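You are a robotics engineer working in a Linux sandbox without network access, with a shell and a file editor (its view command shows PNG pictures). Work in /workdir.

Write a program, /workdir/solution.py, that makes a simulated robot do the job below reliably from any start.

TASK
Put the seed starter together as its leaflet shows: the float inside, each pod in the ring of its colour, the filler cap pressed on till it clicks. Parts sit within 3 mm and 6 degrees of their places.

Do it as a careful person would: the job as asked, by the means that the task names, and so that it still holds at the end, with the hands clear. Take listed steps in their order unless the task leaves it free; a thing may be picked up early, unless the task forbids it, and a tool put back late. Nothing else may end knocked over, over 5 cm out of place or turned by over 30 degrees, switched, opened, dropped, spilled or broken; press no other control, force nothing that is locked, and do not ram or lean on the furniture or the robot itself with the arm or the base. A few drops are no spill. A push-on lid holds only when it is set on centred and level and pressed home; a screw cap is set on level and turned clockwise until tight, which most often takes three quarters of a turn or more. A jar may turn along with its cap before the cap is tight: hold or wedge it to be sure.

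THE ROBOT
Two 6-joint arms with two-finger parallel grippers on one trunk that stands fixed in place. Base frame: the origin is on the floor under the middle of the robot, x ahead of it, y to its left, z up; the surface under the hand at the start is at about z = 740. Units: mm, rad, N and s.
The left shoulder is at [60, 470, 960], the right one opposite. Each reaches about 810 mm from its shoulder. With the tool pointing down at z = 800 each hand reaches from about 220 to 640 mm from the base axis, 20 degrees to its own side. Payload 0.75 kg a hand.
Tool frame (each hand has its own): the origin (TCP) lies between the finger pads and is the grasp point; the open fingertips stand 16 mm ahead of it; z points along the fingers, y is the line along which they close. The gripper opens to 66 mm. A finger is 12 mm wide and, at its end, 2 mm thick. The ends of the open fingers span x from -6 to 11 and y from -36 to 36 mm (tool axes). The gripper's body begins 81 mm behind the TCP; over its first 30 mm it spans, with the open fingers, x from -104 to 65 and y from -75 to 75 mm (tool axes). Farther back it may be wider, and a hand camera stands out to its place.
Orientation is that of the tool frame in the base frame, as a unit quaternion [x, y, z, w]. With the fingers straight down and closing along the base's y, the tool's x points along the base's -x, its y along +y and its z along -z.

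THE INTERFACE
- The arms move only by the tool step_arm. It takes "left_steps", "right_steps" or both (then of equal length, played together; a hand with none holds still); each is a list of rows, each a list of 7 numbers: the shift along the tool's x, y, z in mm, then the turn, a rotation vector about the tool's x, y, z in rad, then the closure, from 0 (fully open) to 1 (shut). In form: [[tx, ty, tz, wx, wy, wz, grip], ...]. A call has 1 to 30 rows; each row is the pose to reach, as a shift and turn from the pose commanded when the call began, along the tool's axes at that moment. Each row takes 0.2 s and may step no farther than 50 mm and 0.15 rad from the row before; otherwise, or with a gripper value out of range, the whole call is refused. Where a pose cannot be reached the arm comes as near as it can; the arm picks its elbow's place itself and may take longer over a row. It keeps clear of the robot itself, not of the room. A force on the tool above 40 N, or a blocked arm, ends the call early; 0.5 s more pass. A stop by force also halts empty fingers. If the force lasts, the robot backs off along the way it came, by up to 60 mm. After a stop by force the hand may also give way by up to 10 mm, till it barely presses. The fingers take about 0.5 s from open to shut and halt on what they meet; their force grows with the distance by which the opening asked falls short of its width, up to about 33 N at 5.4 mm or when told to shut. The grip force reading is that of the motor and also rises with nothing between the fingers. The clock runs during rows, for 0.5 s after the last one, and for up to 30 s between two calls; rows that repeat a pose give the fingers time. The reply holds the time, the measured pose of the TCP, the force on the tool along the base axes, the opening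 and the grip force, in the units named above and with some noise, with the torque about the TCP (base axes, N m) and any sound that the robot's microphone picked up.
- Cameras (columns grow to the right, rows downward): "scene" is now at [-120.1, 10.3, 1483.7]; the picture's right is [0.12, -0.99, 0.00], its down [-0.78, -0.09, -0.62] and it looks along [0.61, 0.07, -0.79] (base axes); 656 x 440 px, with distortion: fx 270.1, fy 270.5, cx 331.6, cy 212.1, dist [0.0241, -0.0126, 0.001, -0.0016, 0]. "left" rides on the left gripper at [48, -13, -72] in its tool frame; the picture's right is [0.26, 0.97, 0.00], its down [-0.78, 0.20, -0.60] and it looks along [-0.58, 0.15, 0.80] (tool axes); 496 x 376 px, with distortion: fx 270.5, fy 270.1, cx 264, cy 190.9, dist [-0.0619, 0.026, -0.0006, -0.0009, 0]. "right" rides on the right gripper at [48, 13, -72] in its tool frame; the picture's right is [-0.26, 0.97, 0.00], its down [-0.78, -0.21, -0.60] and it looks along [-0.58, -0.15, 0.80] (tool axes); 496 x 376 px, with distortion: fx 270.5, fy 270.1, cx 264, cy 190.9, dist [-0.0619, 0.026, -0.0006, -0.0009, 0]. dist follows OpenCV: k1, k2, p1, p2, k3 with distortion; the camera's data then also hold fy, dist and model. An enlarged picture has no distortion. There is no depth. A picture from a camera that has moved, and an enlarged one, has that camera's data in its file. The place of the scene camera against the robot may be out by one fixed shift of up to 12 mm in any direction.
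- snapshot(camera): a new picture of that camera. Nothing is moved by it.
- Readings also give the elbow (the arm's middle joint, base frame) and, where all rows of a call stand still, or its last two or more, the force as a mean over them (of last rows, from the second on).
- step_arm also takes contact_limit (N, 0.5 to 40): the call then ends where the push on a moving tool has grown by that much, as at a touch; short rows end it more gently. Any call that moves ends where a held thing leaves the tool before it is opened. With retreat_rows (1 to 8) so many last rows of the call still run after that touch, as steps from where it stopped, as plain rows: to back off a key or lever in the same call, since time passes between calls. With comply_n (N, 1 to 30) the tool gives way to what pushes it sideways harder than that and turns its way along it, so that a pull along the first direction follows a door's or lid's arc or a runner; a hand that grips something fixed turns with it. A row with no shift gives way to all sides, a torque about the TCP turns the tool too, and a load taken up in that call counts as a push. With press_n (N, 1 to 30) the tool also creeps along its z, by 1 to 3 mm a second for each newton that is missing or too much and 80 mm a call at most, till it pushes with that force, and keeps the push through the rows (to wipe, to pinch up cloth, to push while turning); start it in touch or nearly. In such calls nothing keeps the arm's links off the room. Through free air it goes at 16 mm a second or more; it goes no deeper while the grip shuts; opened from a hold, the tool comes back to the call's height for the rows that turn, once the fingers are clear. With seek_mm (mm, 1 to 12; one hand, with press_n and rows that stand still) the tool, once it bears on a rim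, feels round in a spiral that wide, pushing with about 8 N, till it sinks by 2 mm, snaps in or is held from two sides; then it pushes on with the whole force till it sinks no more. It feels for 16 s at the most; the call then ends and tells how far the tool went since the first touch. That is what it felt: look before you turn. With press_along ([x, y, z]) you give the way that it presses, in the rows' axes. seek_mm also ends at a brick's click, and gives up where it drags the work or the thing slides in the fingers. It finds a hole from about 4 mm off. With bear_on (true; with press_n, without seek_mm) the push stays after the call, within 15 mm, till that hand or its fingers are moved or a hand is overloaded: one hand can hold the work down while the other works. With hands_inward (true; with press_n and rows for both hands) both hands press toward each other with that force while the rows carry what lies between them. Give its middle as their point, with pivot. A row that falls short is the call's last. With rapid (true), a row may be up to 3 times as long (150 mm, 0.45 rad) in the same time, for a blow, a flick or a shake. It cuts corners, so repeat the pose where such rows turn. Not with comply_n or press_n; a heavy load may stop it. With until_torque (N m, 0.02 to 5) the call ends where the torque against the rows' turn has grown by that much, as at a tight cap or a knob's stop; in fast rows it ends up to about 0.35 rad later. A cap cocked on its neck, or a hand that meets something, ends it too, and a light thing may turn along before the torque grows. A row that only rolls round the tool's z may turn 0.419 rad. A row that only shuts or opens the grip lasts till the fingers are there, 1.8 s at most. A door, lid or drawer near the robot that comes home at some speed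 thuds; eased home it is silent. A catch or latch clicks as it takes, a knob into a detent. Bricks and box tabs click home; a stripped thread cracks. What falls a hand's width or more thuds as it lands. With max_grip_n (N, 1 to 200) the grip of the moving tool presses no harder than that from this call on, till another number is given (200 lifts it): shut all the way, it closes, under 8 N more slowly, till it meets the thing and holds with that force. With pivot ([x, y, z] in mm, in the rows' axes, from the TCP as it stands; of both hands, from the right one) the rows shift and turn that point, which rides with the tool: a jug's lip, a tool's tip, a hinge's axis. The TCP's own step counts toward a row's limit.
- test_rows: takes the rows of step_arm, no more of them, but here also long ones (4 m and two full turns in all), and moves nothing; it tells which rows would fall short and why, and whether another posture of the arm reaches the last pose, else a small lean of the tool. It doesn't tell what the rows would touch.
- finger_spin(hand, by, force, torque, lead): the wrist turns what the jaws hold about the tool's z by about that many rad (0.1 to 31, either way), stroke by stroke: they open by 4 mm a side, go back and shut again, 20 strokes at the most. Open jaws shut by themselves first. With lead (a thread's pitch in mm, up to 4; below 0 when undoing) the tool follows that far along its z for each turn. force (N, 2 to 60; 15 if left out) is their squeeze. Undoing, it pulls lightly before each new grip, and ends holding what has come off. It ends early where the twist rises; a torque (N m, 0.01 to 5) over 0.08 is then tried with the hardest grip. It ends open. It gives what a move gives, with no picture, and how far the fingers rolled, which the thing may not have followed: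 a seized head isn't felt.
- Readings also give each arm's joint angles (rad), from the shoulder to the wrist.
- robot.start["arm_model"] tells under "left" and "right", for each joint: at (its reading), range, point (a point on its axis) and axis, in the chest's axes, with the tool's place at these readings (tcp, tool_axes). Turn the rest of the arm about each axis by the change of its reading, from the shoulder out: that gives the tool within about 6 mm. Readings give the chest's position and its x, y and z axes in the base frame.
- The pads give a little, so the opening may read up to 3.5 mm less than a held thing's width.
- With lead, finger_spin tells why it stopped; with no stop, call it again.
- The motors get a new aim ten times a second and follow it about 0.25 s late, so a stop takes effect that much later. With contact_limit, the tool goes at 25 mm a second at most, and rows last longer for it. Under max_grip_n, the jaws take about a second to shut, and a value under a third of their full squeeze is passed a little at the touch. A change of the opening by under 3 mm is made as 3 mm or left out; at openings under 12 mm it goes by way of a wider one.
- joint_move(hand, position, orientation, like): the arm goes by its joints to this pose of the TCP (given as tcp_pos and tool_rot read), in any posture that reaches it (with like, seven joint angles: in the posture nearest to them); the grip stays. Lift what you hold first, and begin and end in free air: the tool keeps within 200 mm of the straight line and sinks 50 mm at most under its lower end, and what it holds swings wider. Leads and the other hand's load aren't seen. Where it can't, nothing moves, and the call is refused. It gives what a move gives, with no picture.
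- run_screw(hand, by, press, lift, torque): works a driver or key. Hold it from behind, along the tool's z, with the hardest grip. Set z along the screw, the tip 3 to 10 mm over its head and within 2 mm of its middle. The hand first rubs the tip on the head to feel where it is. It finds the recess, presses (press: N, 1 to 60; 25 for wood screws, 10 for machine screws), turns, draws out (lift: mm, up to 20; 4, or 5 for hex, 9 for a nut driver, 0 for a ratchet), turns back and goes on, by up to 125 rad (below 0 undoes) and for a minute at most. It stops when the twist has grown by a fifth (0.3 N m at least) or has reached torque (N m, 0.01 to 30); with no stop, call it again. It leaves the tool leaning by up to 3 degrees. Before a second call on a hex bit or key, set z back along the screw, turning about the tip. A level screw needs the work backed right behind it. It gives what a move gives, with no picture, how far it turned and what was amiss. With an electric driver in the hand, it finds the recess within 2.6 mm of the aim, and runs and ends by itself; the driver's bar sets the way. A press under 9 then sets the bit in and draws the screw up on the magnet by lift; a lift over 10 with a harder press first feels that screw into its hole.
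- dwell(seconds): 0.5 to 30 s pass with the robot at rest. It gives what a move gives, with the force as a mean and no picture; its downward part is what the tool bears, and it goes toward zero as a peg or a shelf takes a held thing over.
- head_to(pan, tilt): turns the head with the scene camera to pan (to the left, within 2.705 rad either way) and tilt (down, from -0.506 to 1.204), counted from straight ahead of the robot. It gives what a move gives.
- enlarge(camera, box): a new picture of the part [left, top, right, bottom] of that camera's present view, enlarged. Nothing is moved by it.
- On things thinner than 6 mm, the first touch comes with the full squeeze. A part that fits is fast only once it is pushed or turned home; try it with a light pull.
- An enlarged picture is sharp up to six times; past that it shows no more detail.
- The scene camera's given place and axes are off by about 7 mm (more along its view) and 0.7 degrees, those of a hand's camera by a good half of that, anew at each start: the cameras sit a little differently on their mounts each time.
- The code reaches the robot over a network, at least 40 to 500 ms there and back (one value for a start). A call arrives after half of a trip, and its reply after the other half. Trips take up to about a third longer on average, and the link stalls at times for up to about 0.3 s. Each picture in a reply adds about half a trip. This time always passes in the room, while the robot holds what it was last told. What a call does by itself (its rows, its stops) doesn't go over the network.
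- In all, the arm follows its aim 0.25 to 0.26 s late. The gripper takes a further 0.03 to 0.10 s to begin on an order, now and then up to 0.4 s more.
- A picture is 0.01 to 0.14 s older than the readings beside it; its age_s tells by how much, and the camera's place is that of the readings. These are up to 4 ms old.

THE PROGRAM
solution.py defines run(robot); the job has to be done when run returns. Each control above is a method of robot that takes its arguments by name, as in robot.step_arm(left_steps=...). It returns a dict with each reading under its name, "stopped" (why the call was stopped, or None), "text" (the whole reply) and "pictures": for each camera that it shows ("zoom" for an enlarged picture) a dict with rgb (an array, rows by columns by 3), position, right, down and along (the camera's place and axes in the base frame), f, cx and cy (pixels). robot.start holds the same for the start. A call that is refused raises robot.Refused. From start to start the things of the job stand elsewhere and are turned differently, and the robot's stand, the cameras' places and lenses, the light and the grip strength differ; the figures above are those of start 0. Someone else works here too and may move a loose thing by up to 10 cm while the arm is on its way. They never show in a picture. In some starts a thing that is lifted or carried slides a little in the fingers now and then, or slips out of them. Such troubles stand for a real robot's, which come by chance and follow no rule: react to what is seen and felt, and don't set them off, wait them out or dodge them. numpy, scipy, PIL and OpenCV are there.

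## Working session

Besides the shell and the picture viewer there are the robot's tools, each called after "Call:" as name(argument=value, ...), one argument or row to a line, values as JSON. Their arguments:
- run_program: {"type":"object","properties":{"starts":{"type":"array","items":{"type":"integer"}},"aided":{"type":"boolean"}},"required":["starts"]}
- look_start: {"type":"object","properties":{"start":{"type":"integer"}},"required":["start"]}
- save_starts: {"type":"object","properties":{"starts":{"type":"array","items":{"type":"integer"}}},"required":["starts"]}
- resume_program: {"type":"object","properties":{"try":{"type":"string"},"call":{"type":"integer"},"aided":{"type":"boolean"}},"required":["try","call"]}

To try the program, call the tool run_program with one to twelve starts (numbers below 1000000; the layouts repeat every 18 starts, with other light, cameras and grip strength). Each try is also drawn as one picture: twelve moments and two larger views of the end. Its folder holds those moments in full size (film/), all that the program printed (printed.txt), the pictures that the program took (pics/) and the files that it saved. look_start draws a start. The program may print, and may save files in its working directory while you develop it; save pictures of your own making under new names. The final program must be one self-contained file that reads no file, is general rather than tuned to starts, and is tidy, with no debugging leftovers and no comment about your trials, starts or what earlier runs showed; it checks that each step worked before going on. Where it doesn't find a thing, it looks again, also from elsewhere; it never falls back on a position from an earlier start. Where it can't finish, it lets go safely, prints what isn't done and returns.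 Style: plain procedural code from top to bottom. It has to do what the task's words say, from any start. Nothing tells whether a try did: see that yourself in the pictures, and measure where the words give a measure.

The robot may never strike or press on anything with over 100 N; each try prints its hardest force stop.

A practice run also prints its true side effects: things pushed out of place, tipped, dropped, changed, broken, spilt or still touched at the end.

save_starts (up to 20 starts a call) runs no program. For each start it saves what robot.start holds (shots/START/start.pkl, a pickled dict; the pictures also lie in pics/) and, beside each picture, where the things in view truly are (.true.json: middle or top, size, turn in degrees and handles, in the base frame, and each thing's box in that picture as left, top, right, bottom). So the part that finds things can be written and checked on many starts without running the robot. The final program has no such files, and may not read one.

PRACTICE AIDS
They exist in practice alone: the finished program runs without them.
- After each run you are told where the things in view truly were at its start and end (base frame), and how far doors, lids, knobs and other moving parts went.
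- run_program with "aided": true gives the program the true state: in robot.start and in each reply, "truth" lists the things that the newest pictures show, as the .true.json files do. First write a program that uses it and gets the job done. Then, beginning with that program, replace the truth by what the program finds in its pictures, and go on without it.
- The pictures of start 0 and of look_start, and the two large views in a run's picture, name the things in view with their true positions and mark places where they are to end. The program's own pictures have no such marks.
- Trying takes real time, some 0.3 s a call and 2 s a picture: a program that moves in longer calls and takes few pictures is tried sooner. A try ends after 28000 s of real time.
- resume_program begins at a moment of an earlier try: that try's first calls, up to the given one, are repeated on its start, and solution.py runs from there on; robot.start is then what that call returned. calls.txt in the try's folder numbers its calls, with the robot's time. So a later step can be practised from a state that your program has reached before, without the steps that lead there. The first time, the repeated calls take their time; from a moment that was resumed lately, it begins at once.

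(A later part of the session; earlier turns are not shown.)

```bash
cd /workdir; cat src/60_world.py
```

```text
# ---------------------------------------------------------------- where the things are

THINGS = []
KIT = [("tank", None), ("deck", None), ("lamp", None), ("tray", None), ("post", None), ("float", None), ("cap", None),
       *[("pod", colour) for colour in COLOURS * 2], *[("dome", None)] * 6]
ROUND = ("float", "cap", "pod", "dome")
SEEN = dict(tank=0.5, deck=0.55, lamp=0.55, tray=0.7, post=0.68, float=0.55, cap=0.55, pod=0.5, dome=0.55)
STANDING = [10, 10, 0.7, 0.4, 0.4, 4]
FALLEN = ([8, 8, 2, 1, 1, 10], [8, 8, 5, 8, 8, 10])  # resting as guessed, or else propped on something
AREA = ((200, 780), (-560, 560))
EIGHT_WAYS = np.arange(8) * np.pi / 4


def one(kind):
    return next(thing for thing in THINGS if thing["kind"] == kind)


def name_of(thing):
    return f"{thing['colour']} pod" if thing["kind"] == "pod" else thing["kind"]


def known(*but):
    return [thing for thing in THINGS if thing["T"] is not None and not any(thing is other for other in but)]


def shapes(things, frame=np.eye(4)):
    return [(thing["shape"], inv(frame) @ thing["T"]) for thing in things]


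def joined(group):
    """One shape of several."""
    return [dict(piece, frame=T @ piece["frame"]) for shape, T in group for piece in shape]


def load_of(base):
    """A thing with all that sits in or on it."""
    return [base] + [part for thing in THINGS if thing["on"] is base for part in load_of(thing)]


def assembly():
    return load_of(one("tank"))


def places(thing):
    """The free places of a part in the seed starter: (the thing that takes it, its pose there)."""
    kind, tank, deck, post = thing["kind"], one("tank"), one("deck"), one("post")
    spots = []
    if kind in ("float", "deck", "post"):
        spots = [(tank, {"float": (40, -100, 8), "deck": (0, 0, 77), "post": (104, 0, 40)}[kind])]
    elif kind == "cap" and deck["on"]:
        spots = [(deck, (-36, -100, 6.3))]
    elif kind == "pod" and deck["on"]:
        spots = [(deck, (x, y, -39.6)) for (x, y), colour in zip(RINGS, deck["colour"]) if colour == thing["colour"]]
    elif kind == "dome":
        spots = [(pod, (0, 0, 59)) for pod in known() if pod["kind"] == "pod" and pod["on"]]
    elif kind == "lamp" and post["on"]:
        spots = [(post, (-104, 0, 180))]
    spots = [(base, base["T"] @ pose(spot)) for base, spot in spots]
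    taken = [other["T"][:3, 3] for other in known(thing) if other["kind"] == kind]
    return [(base, T) for base, T in spots if all(norm(T[:3, 3] - p) > 20 for p in taken)]


def distance(points, things):
    """The least distance of points from the rough bodies of things."""
    least = np.inf
    for thing in things:
        x, y, z = apply(inv(thing["T"]), points).T
        for cx, cy, hx, hy, r, low, high in BULK[thing["kind"]]:
            dx, dy = np.abs(x - cx) - hx + r, np.abs(y - cy) - hy + r
            side = np.hypot(np.maximum(dx, 0), np.maximum(dy, 0)) + np.minimum(np.maximum(dx, dy), 0) - r
            up = np.maximum(low - z, z - high)
            least = min(least, np.where((side > 0) & (up > 0), np.hypot(side, up), np.maximum(side, up)).min())
    return least


@cache
def skin(kind):
    """Points all over the rough body of a kind of thing."""
    points = []
    for x, y, hx, hy, r, low, high in BULK[kind]:
        base, way = outline(np.array([hx - r, hy - r], float), r, 12)
        for z in np.linspace(low, high, int((high - low) / 15) + 2):
            points += [np.c_[base + way * r + (x, y), np.full(len(way), z)], [(x, y, z)]]
        grid = np.mgrid[-1:1:(hx // 10 + 1) * 1j, -1:1:(hy // 10 + 1) * 1j].reshape(2, -1).T
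        points.append(np.c_[grid * (hx - r, hy - r) + (x, y), np.full(len(grid), low)])
    return np.vstack(points)


def edge_maps(view, colour):
    """Two maps at a third of the size that tell the direction of edges of a colour."""
    if colour not in view.setdefault("maps", {}):
        small = cv2.resize(view["image"], None, fx=1 / 3, fy=1 / 3, interpolation=cv2.INTER_AREA)
        value = np.log(small + 15) / 0.4 if colour == "any" else likeness(small, colour)[..., None]
        gy, gx = np.gradient(np.atleast_3d(cv2.GaussianBlur(value.astype(np.float32), (0, 0), 0.9)), axis=(0, 1))
        size = (np.sqrt(np.mean(gx * gx + gy * gy, axis=-1)) + 0.05) / view.get("news", 1)
        if colour == "any":
            view["maps"][colour] = [np.mean(m, axis=-1) / size ** 2 for m in (gx * gx - gy * gy, 2 * gx * gy)]
        else:
            view["maps"][colour] = [-g[..., 0] / size for g in (gx, gy)]
    return view["maps"][colour]


def likely_poses(view, shape, attitudes, cell, area):
    """Searches a flattened picture for a shape in the given attitudes (poses over the origin), cell by cell of
    an area. Gives (score, pose) for each likely pose."""
    found = []
    blank = dict(view, cover=None)
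    counts = [max(1, round((high - low) / cell)) for low, high in area]
    half = np.array([(high - low) / count / 2 for (low, high), count in zip(area, counts)])
    for index in np.ndindex(*counts):
        middle = np.array(area)[:, 0] + (2 * np.array(index) + 1) * half
        for attitude in attitudes:
            T = shifted(attitude, (*middle, 0))
            edges = edges_in_view(blank, [(shape, pose())], T)
            if len(edges[0]) < 12:
                continue
            pixels, normals = edge_pixels(view, T, edges)
            level = apply(T, edges[0])[:, 2].mean()
            scale = view["f"][0] / (view["T"][2, 3] - level) / 3
            reach = (half[::-1] * scale).astype(int) + 2
            spots = np.round((pixels - 1) / 3).astype(int)
            low, high = spots.min(axis=0), spots.max(axis=0) + 1
            score = 0
            for colour in set(edges[3]):
                pick = edges[3] == colour
                nx, ny = normals[pick].T
                weights = (nx * nx - ny * ny, 2 * nx * ny) if colour == "any" else (nx, ny)
                for image, weight in zip(edge_maps(view, colour), weights):
                    stamp = np.zeros((high - low)[::-1], np.float32)
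                    np.add.at(stamp, tuple((spots[pick] - low).T[::-1]), weight / len(spots))
                    patch = cv2.getRectSubPix(image, tuple(map(int, high - low + 2 * reach)),
                                              tuple(map(float, (low + high - 1) / 2)))
                    score = score + cv2.matchTemplate(patch, stamp, cv2.TM_CCORR)
            for row, column in np.argwhere((score >= cv2.dilate(score, np.ones((9, 9)))) & (score > 0.15)):
                found.append((score[row, column] * len(spots) ** 0.5,
                              shifted(T, np.r_[reach[::-1] - (row, column), 0] / scale)))
    return found


def ranked(options):
    return [option for _, option in sorted(options, key=lambda pair: -pair[0])]


def in_sight(view, points, things):
    """The pixels of points, and which of them are in the picture and not hidden."""
    pixels, cover = project(view, points), view["cover"]
    clear = np.all((pixels > 0) & (pixels < np.array(cover.shape[::-1]) - 1), axis=1)
    clear[clear] = cover[pixels[clear, 1].astype(int), pixels[clear, 0].astype(int)] == 0
    return pixels, clear & ~crossed(points, view["T"][:3, 3] - points, shapes(things))


def milkiness(view, dome, T):
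    """The share of a dome's inside that is as colourless as it should be; not a number if too little of it shows."""
    points = apply(T, [rz(turn) @ (r, 0, z) for r, z in ((12, 10), (11, 20), (5, 16)) for turn in EIGHT_WAYS])
    pixels, clear = in_sight(view, points, known(dome))
    clear &= ~crossed(points, points - view["T"][:3, 3], shapes([o for o in known(dome) if o["kind"] == "dome"]))
    if clear.sum() < 10:
        return np.nan
    rgb = sample(view["image"], pixels[clear, None])[:, 0]
    rgb = rgb / (rgb.max(axis=1, keepdims=True) + 15)
    return np.mean((rgb[:, 1] - rgb[:, 0] > -0.055) & (np.ptp(rgb, axis=1) < 0.25))


def fit_thing(view, thing, T, sigmas, search=0.0):
    """Fits one thing, and tells whether the fit is good. Of two sigmas, the second must give a clearly better fit."""
    group, others, found = [(thing["shape"], pose())], shapes(known(thing)), None
    for sigma in np.atleast_2d(sigmas):
        new = fit_from_afar(view, group, T, sigma, others, search) if search else fit(view, group, T, sigma, others)
        if not found or weight_of(new) > 1.15 * weight_of(found):
            found = dict(new, sigma=sigma)
    found["good"] = found["share"] > SEEN[thing["kind"]] and found["count"] > 10 \
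        and (thing["kind"] != "dome" or milkiness(view, thing, found["T"]) > 0.6)
    if found["good"] and "news" in view:
        pixels = project(view, apply(found["T"], edges_in_view(view, group, found["T"], others)[0]))
        found["news"] = sample(view["news"], (pixels[:, None] - 1) / 3).mean() if len(pixels) else 0
        found["strength"] *= found["news"]
    return found


def middle_of(kind, T):
    return apply(T, skin(kind).mean(axis=0))


def hidden(view, thing, T):
    """The share of a thing at T that other things would hide."""
    points = apply(T, skin(thing["kind"]))
    return crossed(points, view["T"][:3, 3] - points, shapes(known(thing))).mean()


def vacant(view, thing, T, within):
    """Whether a thing can be at T: no other fills that room, but for those that it sits within, and none of its
    own kind shows at that place of the picture."""
    kind, eye = thing["kind"], view["T"][:3, 3]
    ray = unit(middle_of(kind, T) - eye)
    return distance(apply(T, skin(kind)), known(thing, *within)) > -9 and all(
        norm(np.cross(middle_of(kind, other["T"]) - eye, ray)) > 14 for other in known(thing) if other["kind"] == kind)


def unlike(T, poses):
    return all(norm(difference(T, other) / DEGREES) > 9 for other in poses)


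def best_fit(view, thing, guesses, sigma, search, tries=6, within=()):
    """The best good fit of a thing, or None, from the first few guesses that are vacant."""
    results, tried = [], []
    for T in guesses:
        if len(tried) == tries:
            break
        if unlike(T, tried) and vacant(view, thing, T, within):
            tried.append(T)
            found = fit_thing(view, thing, T, sigma, search)
            if found["good"] and unlike(found["T"], thing["disproved"]) and vacant(view, thing, found["T"], within):
                results.append(found)
                if found["share"] > 0.85 and tries < 10:
                    break
    return max(results, key=weight_of, default=None)


def read_rings(view):
    """Reads the colours of the deck's rings."""
    deck = one("deck")
    turn = np.linspace(0, 2 * np.pi, 40)
    circles = np.array([np.c_[x + 24 * np.cos(turn), y + 24 * np.sin(turn), np.full(40, 6)] for x, y in RINGS])
    rgb = sample(view["image"], project(view, apply(deck["T"], circles.reshape(-1, 3))).reshape(6, 40, 2))
    votes = np.array([likeness(rgb, colour).mean(axis=1) for colour in COLOURS * 2])
    deck["colour"] = [COLOURS[k % 3] for k in linear_sum_assignment(-votes.T)[1]]
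    deck["shape"] = shape_of("deck", deck["colour"], bool(deck["on"]))
    note("rings", deck["colour"])  #D


def level_scene(robot, things):
    """Corrects the scene camera's given pose, so that things which stand on the table come out level on it."""
    eye = SCENE["whole"]["T"][:3, 3]
    sure, pull = np.diag(1 / (np.array([7, 7, 8, 0.7, 0.7, 0.7]) * DEGREES) ** 2), np.zeros(6)
    for thing in things:
        view = zoom(robot, thing["T"][:3, 3] + (0, 0, 30), 380)
        found = fit_thing(view, thing, thing["T"], [9, 9, 9, 1, 1, 2], 6)
        if found["good"]:
            thing["T"] = found["T"]
            effect = np.eye(6)
            effect[:3, 3:] = np.cross(np.eye(3), found["T"][:3, 3] - eye).T
            level = pose((*found["T"][:2, 3], TABLE), rz(yaw_of(found["T"])))
            weight = effect[2:5].T @ np.linalg.inv(np.linalg.inv(found["sure"])[2:5, 2:5])
            sure += weight @ effect[2:5]
            pull += weight @ difference(level, found["T"])[2:5]
    step = np.linalg.solve(sure, pull)
    SCENE.update(fix=nudged(pose(eye), step) @ pose(-eye), level=True)
    SCENE["whole"]["T"] = SCENE["fix"] @ SCENE["whole"]["T"]
    for thing in known():
        thing["T"] = SCENE["fix"] @ thing["T"]
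    note("level", step / DEGREES)  #D


def standing(kind, level=TABLE, widest=180):
    turns = np.radians([0] if kind in ROUND else np.arange(-widest, widest, 3))
    return [pose((0, 0, level), rz(turn)) for turn in turns]


def lying(kind, level, turns):
    return [pose((0, 0, level + height), rz(turn) @ ry(np.radians(tip)) @ rz(np.radians(roll)))
            for tip, roll, height in FALLS.get(kind, []) for turn in (turns if tip < 180 else [0])]


def seek_standing(view, thing, area, cell):
    """Looks for a thing in the tray, then upright on the table. A full tray is known by its pods."""
    kind, tray, looks, found = thing["kind"], one("tray"), thing["shape"], None
    if kind == "tray" and not any(pod["handled"] for pod in THINGS if pod["kind"] == "pod"):
        looks = looks + joined([(shape_of("pod", "any"), pose(hole)) for hole in TRAY_HOLES["pod"]])
    if kind in TRAY_HOLES and tray["T"] is not None:
        holes = [tray["T"] @ pose(hole) for hole in TRAY_HOLES[kind]]
        found = best_fit(view, thing, holes, [3, 3, 1, 1, 1, 1], 4, 6, [tray])
    for widest in [180] if kind in ROUND else [48, 180] if kind != "post" else []:
        if not found:
            guesses = ranked(likely_poses(view, looks, standing(kind, widest=widest), cell, area))
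            guesses = (T for T in guesses if distance(apply(T, [(0, 0, 2)]), known(thing)) > 0)
            found = best_fit(view, thing, guesses, STANDING if SCENE["level"] else [10, 10, 10, 1, 1, 4], 5,
                             6 if kind in ROUND else 9)
    return found


def change_between(view, before):
    """How much two flattened pictures from one eye differ, at a third of their size."""
    now, then = [np.log(cv2.resize(v["image"], None, fx=1 / 3, fy=1 / 3, interpolation=cv2.INTER_AREA) + 15)
                 for v in (view, before)]
    return cv2.dilate(np.abs(now - then - np.median(now - then, axis=(0, 1))).max(axis=-1), np.ones((3, 3)))


def with_news(view, before):
    """A flattened picture with a map, at a third of its size, of how new its edges are: little where they belong to
    known things, or where an earlier picture from the same eye showed them."""
    change = change_between(view, before or view)
    news = np.clip(change / 0.25, 0.2, 1) if before and norm(view["T"] - before["T"]) < 1 else np.ones_like(change)
    for pixel in project(view, edges_in_view(view, shapes(known()), pose(), pitch=2)[0]):
        cv2.circle(news, tuple(map(round, (pixel - 1) / 3)), 1, 0.2, -1)
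    return dict(view, maps={}, news=news)


def unchanged(thing, T, change):
    """Whether the head shows the place of a thing at T plainly, with next to no change there."""
    pixels, clear = in_sight(SCENE["overview"], apply(T, skin(thing["kind"])), known(thing))
    return clear.mean() > 0.5 and sample(change, (pixels[clear, None] - 1) / 3).mean() < 0.12


def askew_at(place):
    """Ways in which a part may perch on its seat."""
    return [place @ pose(R=rz(turn)) @ pose((aside, 0, 4), ry(tilt)) @ pose(R=rz(-turn))
            for turn in EIGHT_WAYS for aside, tilt in ((5, -0.2), (16, 0.4))]


def seek_fallen(view, thing, area, cell):
    """Looks for a part in any way that it may have come to rest: on the table, on other things, or askew at
    its seat."""
    kind, grounds, guesses = thing["kind"], [(TABLE, area)], []
    for other in known(thing, *in_hands()):
        corners = apply(other["T"], skin(other["kind"]))
        grounds += [(other["T"][2, 3] + top, np.c_[corners.min(axis=0), corners.max(axis=0)][:2])
                    for top in TOPS.get(other["kind"], ())]
    turns = np.radians(np.arange(0, 360, 10 if kind in ROUND else 4))
    for level, area in grounds:
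        guesses += likely_poses(view, thing["shape"], standing(kind, level) + lying(kind, level, turns), cell, area)
    change = change_between(SCENE["overview"], thing["before"])
    found = best_fit(view, thing, (T for T in ranked(guesses)[:200] if not unchanged(thing, T, change)), FALLEN, 5, 16)
    results = [found if found and found["news"] > 0.45 else None]
    for base, place in places(thing):
        if norm(place[:3, 3] - thing["last"]) < 60:
            results.append(best_fit(view, thing, askew_at(place), FALLEN[1], 5, 16, assembly()))
    found = max(results, key=weight_of)
    if found and hidden(view, thing, found["T"]) > 0.4:
        thing["last"] = middle_of(kind, found["T"])
        return None
    note("fallen?", found and (found["T"][:3, 3], found["share"], found["count"], found["news"]))  #D
    return found if found and found["count"] > 18 else None


def seek(view, thing, area=AREA):
    """Looks for a thing where it belongs, then standing, then fallen. Tells whether it was found."""
    kind = thing["kind"]
    for base, place in places(thing) if thing["handled"] else []:
        found = best_fit(view, thing, [place], [1.5, 1.5, 1, 1, 1, 1], 0, within=assembly())
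        if found and norm(difference(found["T"], place)[:3]) < 3:
            thing.update(T=place, on=base, shape=shape_of(kind, thing["colour"], seated=True))
            return True
    view, cell = with_news(view, thing["before"]), (view["T"][2, 3] - TABLE) / (3 if kind in ROUND else 0.6)
    found, fallen = seek_standing(view, thing, area, cell), None
    doubtful = not found or thing["handled"] and (found["share"] < 0.8 or found["count"] < 20)
    if doubtful and thing["before"] and kind not in ("tank", "tray"):
        fallen = seek_fallen(view, thing, area, cell)
    thing["fallen"] = weight_of(fallen) > 1.1 * weight_of(found)
    found = fallen if thing["fallen"] else found
    if found:
        thing["T"] = found["T"]
        note("found", name_of(thing), found["T"][:3, 3], found["T"][:3, 2], np.degrees(yaw_of(found["T"])), found["share"], found["count"], found["strength"], thing["fallen"])  #D
    return bool(found)


def best_attitude(view, thing, tilts, search):
    """The best fit of a fallen part in a close picture, tried from the given tilts off its supposed attitude."""
    kind = thing["kind"]
    middle = pose(middle_of(kind, pose()))
    swings = [tilt * rz(turn)[0] for tilt in np.radians(tilts) for turn in EIGHT_WAYS if kind in ROUND]
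    best = fit_thing(view, thing, thing["T"], FALLEN, search)
    if best["share"] < 0.85:
        tilted = [fit_thing(view, thing, thing["T"] @ middle @ pose(R=rot(swing)) @ inv(middle), FALLEN[1], search)
                  for swing in swings]
        best = max([best, *[found for found in tilted if weight_of(found) > 1.15 * weight_of(best)]], key=weight_of)
    note("attitude", name_of(thing), best["T"][:3, 3], best["T"][:3, 2], best["share"], best["visible"])  #D
    return best


def examine(robot, thing):
    """Looks closely at how a fallen part lies."""
    view = zoom(robot, middle_of(thing["kind"], thing["T"]), 300)
    found = best_attitude(view, thing, (25, 50, 90, 130, 170), 6)
    if found["good"] and found["count"] > 40:
        thing["T"] = found["T"]
    keep_picture(view)  #D


def forget(thing):
    """Takes it that a thing is no longer where it was."""
    thing.update(last=thing["T"][:3, 3], before=thing["before"] or SCENE["overview"], T=None, on=None, searches=0,
                 disproved=[], shape=shape_of(thing["kind"], thing["colour"]))


def disprove(thing):
    """Takes it that a thing was seen wrongly, so that it is not found in the same pose again for a while."""
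    thing.update(disproved=[*thing["disproved"][-2:], thing["T"]], T=None, misses=0)


def first_survey(robot, pan):
    """Finds the tank and the deck, levels the scene camera by them, and then finds the rest."""
    for thing in THINGS:
        thing["T"] = None
    take_in(robot.head_to(pan=pan, tilt=0.85))
    SCENE.update(whole=make_view(robot.snapshot(camera="scene")["pictures"]["scene"]), fix=pose())
    view = overview(robot)
    if not (seek(view, one("tank")) and seek(view, one("deck"))):
        raise Setback("the tank or the deck is not seen")
    level_scene(robot, known())
    view["T"] = SCENE["fix"] @ view["T"]
    read_rings(view)
    SCENE["overview"] = view
    for thing in THINGS:
        if thing["T"] is None:
            seek(view, thing)


def move_along(things, motion):
    for thing in things:
        thing["T"] = motion @ thing["T"]


def refit_assembly(view, search, margin):
    """Finds the tank, with what is in it, near its last place. It counts as moved if that fits better by a margin."""
    parts, T = assembly(), one("tank")["T"]
    group, others = shapes(parts, T), shapes(known(*parts))
    found = still = fit(view, group, T, [0.3, 0.3, 0.1, 0.05, 0.05, 0.1], others, spreads=(1,))
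    if still["share"] < 0.8:
        moved = fit_from_afar(view, group, T, [10, 10, 0.3, 0.1, 0.1, 4], others, search)
        found = moved if weight_of(moved) > margin * weight_of(still) else still
        note("assembly", difference(moved["T"], T) / DEGREES, still["share"], moved["share"], weight_of(moved) / (weight_of(still) + 1e-3), found is moved)  #D
    if found["share"] > 0.35:
        move_along(parts, found["T"] @ inv(T))
    return found["share"] > 0.35


def seek_assembly(view):
    """Looks all over the table for the tank with what is in it."""
    parts, frame = assembly(), one("tank")["T"]
    group = shapes(parts, frame)
    whole = dict(one("tank"), shape=joined(group), before=SCENE["overview"])
    for part in parts:
        part["T"] = None
    found = seek(view, whole)
    for part, (_, T) in zip(parts, group):
        part["T"] = whole["T"] @ T
    return found


def in_hands():
    return [ARM[hand]["held"] for hand in HANDS if ARM[hand]["held"]]


def check_domes(robot):
    """Looks closely at whether the domes still sit on their pods. One that has jumped up may perch beside its seat."""
    view = zoom(robot, one("tank")["T"][:3, 3] + (0, 0, 100), 440)
    for dome in assembly():
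        if dome["kind"] == "dome":
            middle = middle_of("dome", dome["T"])
            found = fit_thing(view, dome, dome["T"], [2, 2, 0.7, 1, 1, 1])
            if found["share"] < 0.8:
                found = max([found, *[fit_thing(view, dome, T, FALLEN[1]) for T in askew_at(dome["T"])]], key=weight_of)
            aside = norm(np.cross(middle_of("dome", found["T"]) - middle, unit(middle - view["T"][:3, 3])))
            note("dome check", found["share"], found["visible"], aside, milkiness(view, dome, dome["T"]))  #D
            if found["good"] and aside > 6:
                note("lost from its seat: perched", found["T"][:3, 3])  #D
                forget(dome)
                dome.update(T=found["T"], fallen=True)
    keep_picture(view)  #D


def survey(robot):
    """Checks that everything is where it was, and looks for what is not."""
    view = overview(robot)
    if not refit_assembly(view, 15, 1.05) and not seek_assembly(view):
        raise Setback("the tank is not seen")
    for thing in assembly()[1:]:
        if len(load_of(thing)) == 1 and not (thing["kind"] == "float" and one("deck")["on"]):
            found = fit_thing(view, thing, thing["T"], [1, 1, 0.5, 0.5, 0.5, 1])
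            dome = thing["kind"] == "dome"
            if found["share"] < (0.25 if dome else 0.4) and found["visible"] > 20 \
                    or dome and milkiness(view, thing, thing["T"]) < 0.4:
                note("lost from its seat", name_of(thing), found["share"], milkiness(view, thing, thing["T"]))  #D
                forget(thing)
    for thing in known(*assembly(), *in_hands()):
        found = fit_thing(view, thing, thing["T"], [2, 2, 0.5, 0.5, 0.5, 1])
        if found["good"]:
            thing["T"] = found["T"]
        elif found["visible"] > 14 and found["share"] < 0.85 * SEEN[thing["kind"]]:
            note("lost", name_of(thing), found["share"])  #D
            forget(thing)
    SCENE["overview"] = view
    for thing in THINGS:
        if thing["T"] is None:
            seek(view, thing)
    if any(thing["kind"] == "dome" for thing in assembly()):
        check_domes(robot)
```

```bash
cd /workdir; cat src/80_job.py
```

```text
# ---------------------------------------------------------------- taking a part

ANY_SIDE = range(-180, 180, 10)
ALIKE = dict.fromkeys(ROUND, ANY_SIDE) | dict(post=(0, 180))  # turns that leave a part's looks the same
BACK = 60  # how far behind a grasp the tool stops to look


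def way(point, width, spare, sides, leans, force=200):
    """Where the fingers take a part, how wide it is there and how much wider they open, from which sides and
    how far leaning (degrees), and how hard (N)."""
    return dict(point=point, width=width, open=width + spare, sides=sides, leans=range(leans[0], leans[1] + 1, 5),
                force=force)


# The ways to take each part, the best first. The steep ones are for a part that has fallen over.
WAYS = {
    "tank": [way((-80.5, 0, 70), 9, 25, (-90, 90), (0, 35)), way((108, 0, 62), 47, 16, (0,), (0, 15))],
    "float": [way((0, 0, 82), 12, 22, ANY_SIDE, (0, 30)), way((0, 0, 50), 12, 22, ANY_SIDE, (35, 120))],
    "deck": [way((0, 0, 15), 13, 21, (-90, 90), (0, 25)), way((0, 0, 17), 13, 21, (-90, 90), (30, 45))],
    "cap": [way((0, 0, 9.5), 40, 18, ANY_SIDE, (0, 15)), way((0, 0, 10), 40, 18, ANY_SIDE, (20, 120))],
    "pod": [way((0, 0, 55.5), 44, 14, ANY_SIDE, (0, 40), 14), way((0, 0, 52), 44, 18, ANY_SIDE, (45, 120), 14),
            way((0, 0, 18), 32, 22, ANY_SIDE, (60, 150), 14)],
    "dome": [way((0, 0, 11), 43, 14, ANY_SIDE, (0, 30), 9), way((0, 0, 12), 43, 16, ANY_SIDE, (35, 180), 9)],
    "post": [way((0, 0, height), width, 22, sides, leans) for width, sides in ((22, (0, 180)), (16, (-90, 90)))
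             for height, leans in ((145, (20, 45)), (120, (40, 130)), (50, (70, 130)), (100, (-120, -60)))],
    "lamp": [way((50, 0, 11), 28, 20, (0,), (0, 30)), way((68, 0, 11), 28, 20, (0, 180), (0, 50)),
             way((58, 0, 14), 28, 20, (0,), (35, 50)), way((48, 0, 16), 28, 20, (0,), (35, 45))],
}
# Where the fingertips come down on the lamp if it lies too far off to be taken.
RAKES = {"lamp": [way((-5, y, 36), 0, 16, ANY_SIDE, leans) for leans in ((20, 40), (45, 55)) for y in (0, -95, 95)]}


def grasp_of(how, side, lean):
    """The tool's pose in a part's frame."""
    R = rz(np.radians(side)) @ ry(-np.radians(lean)) @ np.diag([-1, 1, -1])
    return pose(how["point"], R) @ pose(-PINCH)


def open_hand(how):
    """Points of the hand as it opens for a part, but for the very tips, which may go near the ground."""
    return np.minimum(hand_points(how["open"]), (np.inf, np.inf, 7))


def merit(hand, T, lift, points, things):
    """How good a tool pose is to come to, to leave and to lift from; below 0 it will not do."""
    effort = max(strain(hand, P) for P in (T, T @ pose((0, 0, -BACK)), shifted(T, (0, 0, lift))))
    if effort >= 1:
        return 10 * (0.99 - effort)
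    room = min(clearance(points, T @ pose((0, 0, -back)), things) for back in (0, 25))
    return min(room - 2, 8) * (1 - 0.7 * effort ** 2) if room > 2 else room - 3


def plan(thing, place, start=None, ways=WAYS):
    """The best way to take a thing to a place, or None: the hand, the way, the tool's pose on the thing, and the
    thing's pose, for which a turn counts that leaves its looks the same."""
    kind, others, start = thing["kind"], known(thing), thing["T"] if start is None else start
    lifts = (0, 0) if kind == "tank" else (35, SEATS[kind]["depth"] + 25)
    options = []
    for how in ways[kind]:
        points = open_hand(how)
        for hand, lean in product(HANDS, how["leans"]):
            grasps = [grasp_of(how, side, lean) for side in how["sides"]]
            taking = np.array([merit(hand, start @ grasp, lifts[0], points, others) for grasp in grasps])
            if taking.max() < 0:
                continue
            leaving = np.array([merit(hand, place @ grasp, lifts[1], points, others) for grasp in grasps])
            alike = kind in ROUND or kind == "post" and thing["fallen"]
            a, b = (taking.argmax(), leaving.argmax()) if alike else [np.minimum(taking, leaving).argmax()] * 2
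            if min(taking[a], leaving[b]) > 0:
                options.append((min(taking[a], leaving[b]) * (1 - abs(lean) / 200) + 0.1 * (taking[a] + leaving[b]),
                                dict(hand=hand, how=how, grasp=grasps[b], start=start @ grasps[a] @ inv(grasps[b]))))
        if options:
            best = ranked(options)[0]
            note("plan", name_of(thing), start[:3, 3], place[:3, 3], max(o[0] for o in options), best["hand"], ways[kind].index(how), np.degrees(np.pi - lean_of(best["grasp"])))  #D
            return best
    return None


def still_holds(hand):
    width = ARM[hand]["how"]["width"]
    return ARM[hand]["gap"] > width - max(4.5, 0.2 * width)


def approach(robot, thing, hand, how, grasp, start):
    """Brings the open fingers to a thing, looking at it on the way."""
    thing["T"] = start
    ARM[hand].update(how=how, grip=1 - how["open"] / 66)
    travel(robot, hand, thing["T"] @ grasp @ pose((0, 0, -BACK)))
    look_at(robot, hand, thing)
    if merit(hand, thing["T"] @ grasp, 0, open_hand(how), known(thing)) < -4:
        raise Setback(f"the {name_of(thing)} has to be taken in another way")
    glide(robot, hand, thing["T"] @ grasp @ pose((0, 0, -25)))
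    look_at(robot, hand, thing)
    settle(robot, hand, thing["T"] @ grasp @ pose((0, 0, -25)), PINCH, [2.5, 2.5, 5, 2, 2, 2], 3)
    glide(robot, hand, thing["T"] @ grasp, 10)
    for _ in range(3):
        look_at(robot, hand, thing)
        way_left = norm(difference(thing["T"] @ grasp, tool(hand))[:3])
        settle(robot, hand, thing["T"] @ grasp, PINCH, [1.5, 1.5, 1.3, 1.5, 1.5, 1.5], 5)
        if way_left < 6:
            break
    thing["handled"] = True


def take(robot, thing, hand, how, grasp, start, goal=None):
    """Goes to a thing and shuts the fingers on it."""
    arm = ARM[hand]
    approach(robot, thing, hand, how, grasp, start)
    set_jaws(robot, hand, 0, how["force"])
    note("shut", name_of(thing), arm["gap"], DEV["log"][-1][2][hand + "_gripper_force"])  #D
    if not still_holds(hand) or arm["gap"] > how["width"] + 4:
        raise Setback(f"the fingers missed the {name_of(thing)}")
    thing["before"] = thing["before"] if thing["fallen"] else None
    if thing["kind"] == "post":  # the pads turn it square to themselves
        thing["T"] = thing["T"] @ pose(R=rz(yaw_of(inv(thing["T"]) @ tool(hand) @ inv(grasp))))
    hold = inv(tool(hand)) @ thing["T"]
    arm.update(held=thing, hold=shifted(hold, (0, -apply(hold, how["point"])[1], 0)), goal=goal, origin=thing["T"],
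               tries=0)
    keep_picture(hand_view(robot, hand), hand)  #D


def lift(robot, hand, height):
    """Lifts the held thing straight up, and checks that it came along."""
    glide(robot, hand, shifted(tool(hand), (0, 0, height)), 12)
    if not still_holds(hand):
        raise Setback(f"the {name_of(ARM[hand]['held'])} slipped out of the fingers")


def release(robot, hand):
    """Opens the fingers and draws the hand back."""
    arm = ARM[hand]
    arm["held"]["fallen"] = lean_of(arm["held"]["T"]) > 0.5
    arm["held"] = None
    set_jaws(robot, hand, min(arm["gap"] + 16, 66))
    glide(robot, hand, tool(hand) @ pose((0, 0, -BACK)), 15)


# ---------------------------------------------------------------- setting a part in its place


def misfit(thing, place):
    """How far the leading point of a part is from its place: sideways and upward in mm, and turned in degrees."""
    tip, relative = pose(SEATS[thing["kind"]]["tip"]), inv(place) @ thing["T"]
    step = difference(relative @ tip, tip)
    return norm(step[:2]), step[2], np.degrees(lean_of(relative) if thing["kind"] in ROUND else norm(step[3:]))


def height_over(thing, place):
    return misfit(thing, place)[1]


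def aim(hand, place, height):
    """The tool's pose that holds its part at a height over a place."""
    return shifted(place, (0, 0, height)) @ inv(ARM[hand]["hold"])


# For each part: how high over its seat it may first touch something and where it begins to enter, how finely it is
# lined up there (3 x mm, 3 x degrees), the point that leads, and how hard it is pushed home (N).
SEATS = {
    "float": dict(depth=16, entry=16, leeway=[1.0, 1.0, 2.5, 1.5, 1.5, 3], tip=(0, 0, 0), push=3),
    "deck": dict(depth=31, entry=8, leeway=[0.9, 0.9, 2.5, 0.8, 0.8, 0.35], tip=(0, 0, 0), push=5),
    "cap": dict(depth=11, entry=11, leeway=[0.9, 0.9, 2.5, 2.5, 2.5, 3], tip=(0, 0, 0), push=2),
    "pod": dict(depth=46, entry=46, leeway=[2.0, 2.0, 3.0, 2.5, 2.5, 3], tip=(0, 0, 10), push=3),
    "dome": dict(depth=18, entry=8, leeway=[1.0, 1.0, 2.5, 2.5, 2.5, 3], tip=(0, 0, 0), push=3),
    "post": dict(depth=37, entry=37, leeway=[0.9, 0.9, 2.5, 0.8, 0.8, 1.5], tip=(0, 0, 0), push=2),
    "lamp": dict(depth=26, entry=26, leeway=[0.8, 0.8, 2.5, 1.0, 1.0, 1.0], tip=(104, 0, 0), push=3),
}


def check_swing(hand):
    """Gives up a hold in which a part has swung too far, so that it is taken anew."""
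    arm = ARM[hand]
    swing = norm(difference(arm["hold"], arm["carried"])[3:])
    if arm["held"]["kind"] != "post" and swing > np.radians(7):
        arm["goal"] = None
        raise Setback(f"the {name_of(arm['held'])} has swung in the fingers")


def line_up(robot, hand, base, spot):
    """Brings the held part to just over its entry, till the cameras show it in line with its seat."""
    arm = ARM[hand]
    seat = SEATS[arm["held"]["kind"]]
    height, leeway = seat["entry"] + 5, np.array(seat["leeway"])
    for attempt in range(6):
        check_swing(hand)
        goal, tip = aim(hand, base["T"] @ spot, height), apply(arm["hold"], seat["tip"])
        if norm(difference(goal, tool(hand)) / DEGREES) > 5:
            glide(robot, hand, goal, 10)
        settle(robot, hand, goal, tip, leeway, 5)
        observe(robot, hand, arm["held"], base)
        miss = difference(aim(hand, base["T"] @ spot, height) @ pose(tip), tool(hand) @ pose(tip)) / DEGREES
        note("lined", miss)  #D
        if max(norm(miss[:2]) / leeway[0], *np.abs(miss[2:] / leeway[2:])) < (1.4 if attempt < 3 else 2.5):
            return
    raise Setback(f"the {name_of(arm['held'])} cannot be lined up with its seat")


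def wiggle(robot, hand, place, radius, push):
    """Rubs the held part round on what it rests on, pressing lightly."""
    arm = ARM[hand]
    height = max(height_over(arm["held"], place) - 1, 0)
    turns = np.linspace(0, 4 * np.pi, 18)
    sizes = radius * np.minimum(1, np.minimum(turns + 0.5, 4 * np.pi - turns) / 2)
    path = [joints(hand, shifted(aim(hand, place, height), (r * np.cos(a), r * np.sin(a), 0)))[0]
            for a, r in zip(turns, sizes)]
    follow(robot, hand, path, push, apply(arm["hold"], SEATS[arm["held"]["kind"]]["tip"]))


def best_turn(hand, place, turns):
    """A place for the held part, turned so that the hand has the most room there: (merit, place)."""
    thing = ARM[hand]["held"]
    kind, points = thing["kind"], open_hand(ARM[hand]["how"])
    turned = [place @ pose(R=rz(turn)) for turn in np.radians(turns)]
    merits = [merit(hand, aim(hand, T, 0), SEATS[kind]["depth"] + 25, points, known(thing)) for T in turned]
    return max(zip(merits, turned), key=lambda option: option[0] - 0.2 * norm(difference(option[1], place)[3:]))


def come_over(robot, hand, base, spot):
    """Carries the held part over its seat, and sees how it lies in the hand. Gives the spot, turned to suit that."""
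    arm = ARM[hand]
    thing, kind = arm["held"], arm["held"]["kind"]
    height = SEATS[kind]["depth"] + (40 if kind == "post" else 25)
    if kind in ("post", "lamp"):
        place = base["T"] @ spot
        busy = np.vstack([skin(kind), apply(inv(arm["hold"]), open_hand(arm["how"]))])
        busy = np.vstack([apply(place, busy) + (0, 0, rise) for rise in (0, 30, 60)])
        watch(robot, OTHER[hand], apply(place, np.add(SEATS[kind]["tip"], (0, 0, SEATS[kind]["entry"]))), busy)
    travel(robot, hand, aim(hand, base["T"] @ spot, height))
    observe(robot, hand, thing, base)
    if merit(hand, aim(hand, base["T"] @ spot, 0), SEATS[kind]["depth"], open_hand(arm["how"]), known(thing)) < -2:
        value, place = best_turn(hand, base["T"] @ spot, ALIKE.get(kind, [0]))
        note("turned anew", value)  #D
        if value < -2:
            arm["goal"] = None
            raise Setback(f"the {name_of(thing)} lies badly in the hand")
        spot = inv(base["T"]) @ place
        travel(robot, hand, aim(hand, place, height))
        observe(robot, hand, thing, base)
    return spot


def enter(robot, hand, base, spot):
    """Lowers the held part through the mouth of its seat. Where it catches, it is rubbed round and tried anew."""
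    thing = ARM[hand]["held"]
    kind = thing["kind"]
    entry, depth = SEATS[kind]["entry"], SEATS[kind]["depth"]
    if depth > entry + 5:
        glide(robot, hand, aim(hand, base["T"] @ spot, depth + 4), 10)
    for offset in ((0, 0), (0, 0), (0, 1.5), (0, -1.5), (1.5, 0), (-1.5, 0)):
        near = spot @ pose((*offset, 0))
        line_up(robot, hand, base, near)
        glide(robot, hand, aim(hand, base["T"] @ near, max(entry - (6 if kind == "lamp" else 9), 0)), 4, push=0)
        note("enter", misfit(thing, base["T"] @ spot), ARM[hand]["force"])  #D
        if kind != "lamp" and height_over(thing, base["T"] @ spot) > max(entry - 5, 4):
            wiggle(robot, hand, base["T"] @ spot, 2.5, 4)
            note("wiggled", misfit(thing, base["T"] @ spot), ARM[hand]["force"])  #D
        if not parked(OTHER[hand]):
            observe(robot, hand, thing, base)
            note("entered", misfit(thing, base["T"] @ spot))  #D
        aside, height, _ = misfit(thing, base["T"] @ spot)
        if height < entry - (2.5 if kind == "lamp" else 4) and aside < 6:
            return
        lift(robot, hand, entry + 7 - height)
    raise Setback(f"the {name_of(thing)} does not go in")


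def lower_home(robot, hand, base, spot):
    """Lowers the held part to the bottom of its seat, till the cameras show it there."""
    arm = ARM[hand]
    thing, seat = arm["held"], SEATS[arm["held"]["kind"]]
    short = 2 if thing["kind"] == "pod" else 0  # a pod sinks the rest by itself, and the fingertips stay off the deck
    glide(robot, hand, aim(hand, base["T"] @ spot, short), 7, push=0 if short else seat["push"],
          tip=apply(arm["hold"], seat["tip"]))
    for attempt in range(3):
        note("down", misfit(thing, base["T"] @ spot), arm["force"])  #D
        observe(robot, hand, thing, base)
        aside, height, turn = misfit(thing, base["T"] @ spot)
        note("seen", aside, height, turn)  #D
        if aside < 3.5 and height < dict(cap=9, pod=4.5).get(thing["kind"], 2.5):
            break
        check_swing(hand)
        if attempt == 2 and (aside > 4 or height > 6):
            raise Setback(f"the {name_of(thing)} does not go home")
        wiggle(robot, hand, base["T"] @ spot, 2, seat["push"] + 2)
    follow(robot, hand, [arm["q"]] * 2, 0)


def put_in(robot, hand):
    """Sets the held part in its place, lets go, and checks that it sits there."""
    arm = ARM[hand]
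    thing, kind, (base, spot) = arm["held"], arm["held"]["kind"], arm["goal"]
    arm["tries"] += 1
    spot = come_over(robot, hand, base, spot)
    arm.update(clicked=False, carried=arm["hold"])
    enter(robot, hand, base, spot)
    thing["shape"] = shape_of(kind, thing["colour"], seated=True)
    lower_home(robot, hand, base, spot)
    release(robot, hand)
    if kind != "cap":
        thing["T"] = base["T"] @ spot
    observe(robot, hand, thing, base)
    if kind == "cap" and not arm["clicked"] and misfit(thing, base["T"] @ spot)[0] < 3:
        press_home(robot, hand, thing)
        thing["T"] = base["T"] @ spot if arm["clicked"] else thing["T"]
        observe(robot, hand, thing, base)
    aside, height, turn = misfit(thing, base["T"] @ spot)
    step = difference(inv(base["T"] @ spot) @ thing["T"], pose())
    note("left", aside, height, turn, step / DEGREES)  #D
    if not arm["clicked"] if kind == "cap" else aside > (4 if kind == "dome" else 3) or height > 2.8 or turn > 5.5:
        raise Setback(f"the {name_of(thing)} does not sit right")
    thing["on"] = base
    if kind == "dome":  # it hides the pod, which is better known by its ring now
        base["T"] = min((T for _, T in places(base)), key=lambda T: norm(T[:3, 3] - base["T"][:3, 3]))
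    if kind != "lamp":
        thing["T"] = base["T"] @ spot @ nudged(pose(), step * (1, 1, 0, 0, 0, 1) * (kind != "dome"))


def press_home(robot, hand, cap):
    """Presses on the middle of the cap with shut fingers, harder and harder, till it clicks."""
    arm, tip = ARM[hand], (4.2, 0, 17.7)
    set_jaws(robot, hand, 0, 15)
    touch = pose(apply(cap["T"], (0, 0, 18)), tool(hand)[:3, :3]) @ pose(np.negative(tip))
    glide(robot, hand, shifted(touch, (0, 0, 8)), 10)
    settle(robot, hand, shifted(touch, (0, 0, 8)), tip, [1.5, 1.5, 3, 3, 3, 5], 4)
    glide(robot, hand, shifted(touch, (0, 0, -2)), 4, push=3, tip=tip)
    for force in (8, 12, 16, 20, 24, 28):
        if not arm["clicked"]:
            follow(robot, hand, [joints(hand, shifted(touch, (0, 0, -2)))[0]] * 2, force, tip)
            note("press", force, difference(tool(hand), touch) / DEGREES, arm["force"], arm["clicked"])  #D
    glide(robot, hand, shifted(touch, (0, 0, 50)), 12)
    set_jaws(robot, hand, 50)


def free_spots(thing, attitude, near, keep_out=None):
    """Poses for a thing on the table, in sight, with room all round and off the given points; the nearest first."""
    body, others = skin(thing["kind"]), known(thing)
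    for middle in sorted(product(range(360, 660, 20), range(-460, 480, 20)), key=lambda xy: norm(xy - near[:2])):
        spot = shifted(attitude, np.r_[middle - middle_of(thing["kind"], attitude)[:2], 0])
        points = apply(spot, body)
        if distance(points, others) > 28 and points[:, 0].min() > 260 and np.abs(points[:, 1]).max() < 530 \
                and hidden(SCENE["whole"], thing, spot) < 0.2 \
                and (keep_out is None or distance(keep_out, [dict(thing, T=spot)]) > 45):
            yield spot


def on_table(kind, R):
    """The attitude of a thing that is turned by R and touches the table."""
    return pose((0, 0, TABLE - (skin(kind) @ R[2]).min()), R)


def set_down(robot, hand, place):
    """Sets the held thing on the table."""
    travel(robot, hand, aim(hand, place, 30))
    check_hold(hand, locate(robot, hand))
    glide(robot, hand, aim(hand, place, 6), 10)
    settle(robot, hand, aim(hand, place, 6), PINCH, [3, 3, 2, 2, 2, 9], 3)
    glide(robot, hand, aim(hand, place, -1), 5, push=0)
    ARM[hand]["held"]["T"] = place
    release(robot, hand)


def put_back(robot, hand):
    """Sets the held part on the table near where it was taken from: upright, or else as it lay."""
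    thing, origin = ARM[hand]["held"], ARM[hand]["origin"]
    kind = thing["kind"]
    thing["shape"] = shape_of(kind, thing["colour"])
    for R in (rz(yaw_of(origin)), origin[:3, :3], thing["T"][:3, :3]):
        turns = ANY_SIDE if kind == "post" and R[2, 2] > 0.99 else ALIKE.get(kind, [0])
        for spot in islice(free_spots(thing, on_table(kind, R), middle_of(kind, origin)), 0, None, 3):
            value, place = best_turn(hand, spot, turns)
            if value > 0:
                return set_down(robot, hand, place)
    raise Setback(f"there is no room to put the {name_of(thing)} back")


def carry(robot, thing, place, planned):
    take(robot, thing, **planned)
    lift(robot, planned["hand"], 30)
    set_down(robot, planned["hand"], place)


def rake(robot, thing):
    """Draws a flat part toward the nearer shoulder, under the fingertips. Tells whether it could."""
    middle = middle_of(thing["kind"], thing["T"])
    inward = unit(min((shoulder - middle for shoulder in SHOULDER.values()), key=norm))
    for spot in islice(free_spots(thing, pose((0, 0, TABLE), rz(yaw_of(thing["T"]))), middle + 90 * inward), 0, 12, 3):
        planned = plan(thing, spot, ways=RAKES)
        if planned:
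            hand = planned["hand"]
            approach(robot, thing, **planned)
            for T in (thing["T"], spot):
                glide(robot, hand, shifted(T @ planned["grasp"], (0, 0, -7)), 6, push=7, tip=PINCH)
                note("rake", tool(hand)[:3, 3], difference(tool(hand), T @ planned["grasp"]) / DEGREES, ARM[hand]["force"])  #D
            thing["T"] = spot
            glide(robot, hand, shifted(tool(hand), (0, 0, 50)), 12)
            return True
    return False


def set_aside(robot, thing, keep_out):
    """Stands a thing on a free spot of the table, off the given points."""
    attitude = pose((0, 0, TABLE), rz(yaw_of(thing["T"])))
    for spot in islice(free_spots(thing, attitude, thing["T"][:3, 3], keep_out), 0, 100, 5):
        planned = plan(thing, spot)
        if planned:
            return carry(robot, thing, spot, planned)
    raise Setback(f"there is no room to set the {name_of(thing)} aside")


def make_ready(robot, thing, place):
    """Moves a part that cannot go straight to its place. It is stood where it is better reached, or else laid
    crosswise before a shoulder, so that it can be stood up next. Tells whether it could."""
    kind = thing["kind"]
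    shoulders = sorted(SHOULDER.values(), key=lambda shoulder: norm(shoulder - thing["T"][:3, 3]))
    for upright, shoulder in product((False,) if kind == "post" else (True, False), shoulders):
        handy = shoulder * (0, 0.75, 0) + (470, 0, 0)
        crosswise = lying(kind, TABLE, np.arctan2(*(shoulder - handy)[1::-1]) + np.array([1.4, -1.4]))
        for attitude in [pose((0, 0, TABLE), rz(yaw_of(place)))] if upright else crosswise:
            for spot in islice(free_spots(thing, attitude, handy), 0, 40 if lean_of(attitude) < 3 else 0, 10):
                onward = place if upright or kind == "post" else pose((*spot[:2, 3], TABLE))
                planned = plan(thing, spot)
                if planned and plan(thing, onward, spot):
                    carry(robot, thing, spot, planned)
                    return True
    return kind in RAKES and rake(robot, thing)


WORKPLACE = pose((310, 14, TABLE))  # where both arms reach all of the tank


def draw_tank_near(robot):
    """Slides the tank to the workplace, or first takes a part out of its way."""
    tank = one("tank")
    step = difference(WORKPLACE, tank["T"])
    swept = np.vstack([apply(nudged(tank["T"], step * s), skin("tank")) for s in np.linspace(0, 1, 12)])
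    for thing in known(*assembly()):
        if thing["kind"] in ROUND and distance(swept, [thing]) < 14:
            return set_aside(robot, thing, swept)
    planned = plan(tank, WORKPLACE)
    if not planned:
        raise Setback("the tank cannot be drawn near")
    hand = planned["hand"]
    take(robot, tank, **planned)
    before, parts = tank["T"], assembly()[1:]
    try:
        glide(robot, hand, shifted(aim(hand, WORKPLACE, 0), (0, 0, 1)), 12, push=0)
        release(robot, hand)
    finally:
        tank["T"] = pose((*tank["T"][:2, 3], before[2, 3]), rz(yaw_of(tank["T"]) - yaw_of(before)) @ before[:3, :3])
        move_along(parts, tank["T"] @ inv(before))


def fit_next(robot, kind):
    """Takes a part of a kind and sets it in its place. A fallen part comes first. So do the far places, as the hand
    leans over the rest."""
    tank, far = one("tank"), SHOULDER["right"][:2]
    for thing in known(*assembly()):
        if thing["kind"] != kind and distance(apply(thing["T"], skin(thing["kind"])) - (0, 0, 20), assembly()) < -2 \
                and thing["T"][2, 3] > TABLE + 60:
            return set_aside(robot, thing, apply(tank["T"], skin("tank")))
    for thing in undone():
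        if thing["kind"] == kind and thing["T"] is None:
            search_by_hand(robot, thing)
        if thing["kind"] == kind and thing["T"] is not None and thing["fallen"]:
            examine(robot, thing)
    options = ranked([(1e3 * thing["fallen"] + norm(place[:2, 3] - far) - norm(thing["T"][:2, 3] - far) / 10,
                       (thing, base, place))
                      for thing in known(*assembly()) if thing["kind"] == kind for base, place in places(thing)])
    for thing, base, place in options:
        planned = plan(thing, place)
        if planned:
            take(robot, thing, goal=(base, inv(base["T"]) @ place), **planned)
            lift(robot, planned["hand"], 35)
            return put_in(robot, planned["hand"])
        if thing["fallen"] and make_ready(robot, thing, place):
            return None
    if options and norm(difference(tank["T"], WORKPLACE) / DEGREES) > 12 and plan(tank, WORKPLACE):
        return draw_tank_near(robot)
    if not any(make_ready(robot, thing, place) for thing, _, place in options if not thing["fallen"]):
        for thing in known(*assembly()):
            if thing["kind"] == kind and (thing["fallen"] or kind in ROUND):
                disprove(thing)
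        raise Setback(f"no {kind} can be taken to its place")


ORDER = ("float", "deck", "cap", "pod", "dome", "post", "lamp")


def undone():
    return [thing for kind in ORDER for thing in THINGS if thing["kind"] == kind and not thing["on"]]


def next_step(robot):
    for hand in HANDS:
        arm = ARM[hand]
        if arm["held"]:
            kind = arm["held"]["kind"]
            again = arm["goal"] and arm["tries"] < (5 if kind == "post" else 2) and kind == undone()[0]["kind"]
            return put_in(robot, hand) if again else put_back(robot, hand)
    for hand in HANDS:
        if not ARM[hand]["sightings"]:
            get_bearings(robot, hand)
    if not one("deck")["on"] and norm(difference(one("tank")["T"], WORKPLACE) / DEGREES) > 20:
        return draw_tank_near(robot)
    fit_next(robot, undone()[0]["kind"])


def recover(robot, hand):
    """Frees a hand after a setback. A part that it still holds stays in it."""
    arm = ARM[hand]
    thing = arm["held"]
    if arm["stopped"]:
        take_command(robot, hand)
    if thing and not still_holds(hand):
        arm["held"] = None
        if thing["kind"] != "tank":
            forget(thing)
    if arm["held"] and thing["kind"] != "tank":
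        if not parked(hand):
            lift(robot, hand, SEATS[thing["kind"]]["depth"] + 10)
    elif arm["grip"] == 1:
        set_jaws(robot, hand, min(arm["gap"] + 16, 66))
        arm["held"] = None


def clear_hands(robot):
    for hand in HANDS:
        recover(robot, hand)
    for hand in HANDS:
        if not ARM[hand]["ready"]:
            get_ready(robot, hand)
        park(robot, hand)


def begin(robot):
    """Sets up what is known at the start."""
    for hand in HANDS:
        ARM[hand] = dict(errors=np.zeros(18), spread=np.diag(ERRORS ** 2), base=pose(), tip=pose(), shift=np.zeros(3),
                         twist=np.eye(3), lag=JOINT_LAG.copy(), seen=pose(), sightings=0, backdrop=0, grip=0.0,
                         held=None, clicked=False, stopped=True, ready=False,
                         range=np.delete(robot.start["arm_model"][hand]["range"], 2, axis=0) + (0.01, -0.01))
    THINGS[:] = [dict(kind=kind, colour=colour, shape=shape_of(kind, colour), T=None, on=None, handled=False,
                      fallen=False, last=MIDDLE, before=None, searches=0, misses=0, disproved=[])
                 for kind, colour in KIT]
    SCENE.update(level=False)
    take_in(robot.start)


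def run(robot):
    begin(robot)
    fewest, idle = len(THINGS), 0
    while idle < 24:
        try:
            clear_hands(robot)
            if SCENE["level"]:
                survey(robot)
            else:
                first_survey(robot, (0, 0.2, -0.2)[idle % 3])
            if not undone():
                break
            note("=====", undone()[0]["kind"])  #D
            next_step(robot)
        except (Setback, robot.Refused) as trouble:
            note("SETBACK", trouble)  #D
            print(f"Setback: {trouble}")
        idle = 0 if len(undone()) < fewest else idle + 1
        fewest = min(fewest, len(undone()))
    for _ in range(4):
        try:
            clear_hands(robot)
            for hand in HANDS:
                if ARM[hand]["held"]:
                    put_back(robot, hand)
        except (Setback, robot.Refused) as trouble:
            print(f"Setback: {trouble}")
    print("Not done: " + ", ".join(name_of(thing) for thing in undone()) if undone() else "Done.")
```

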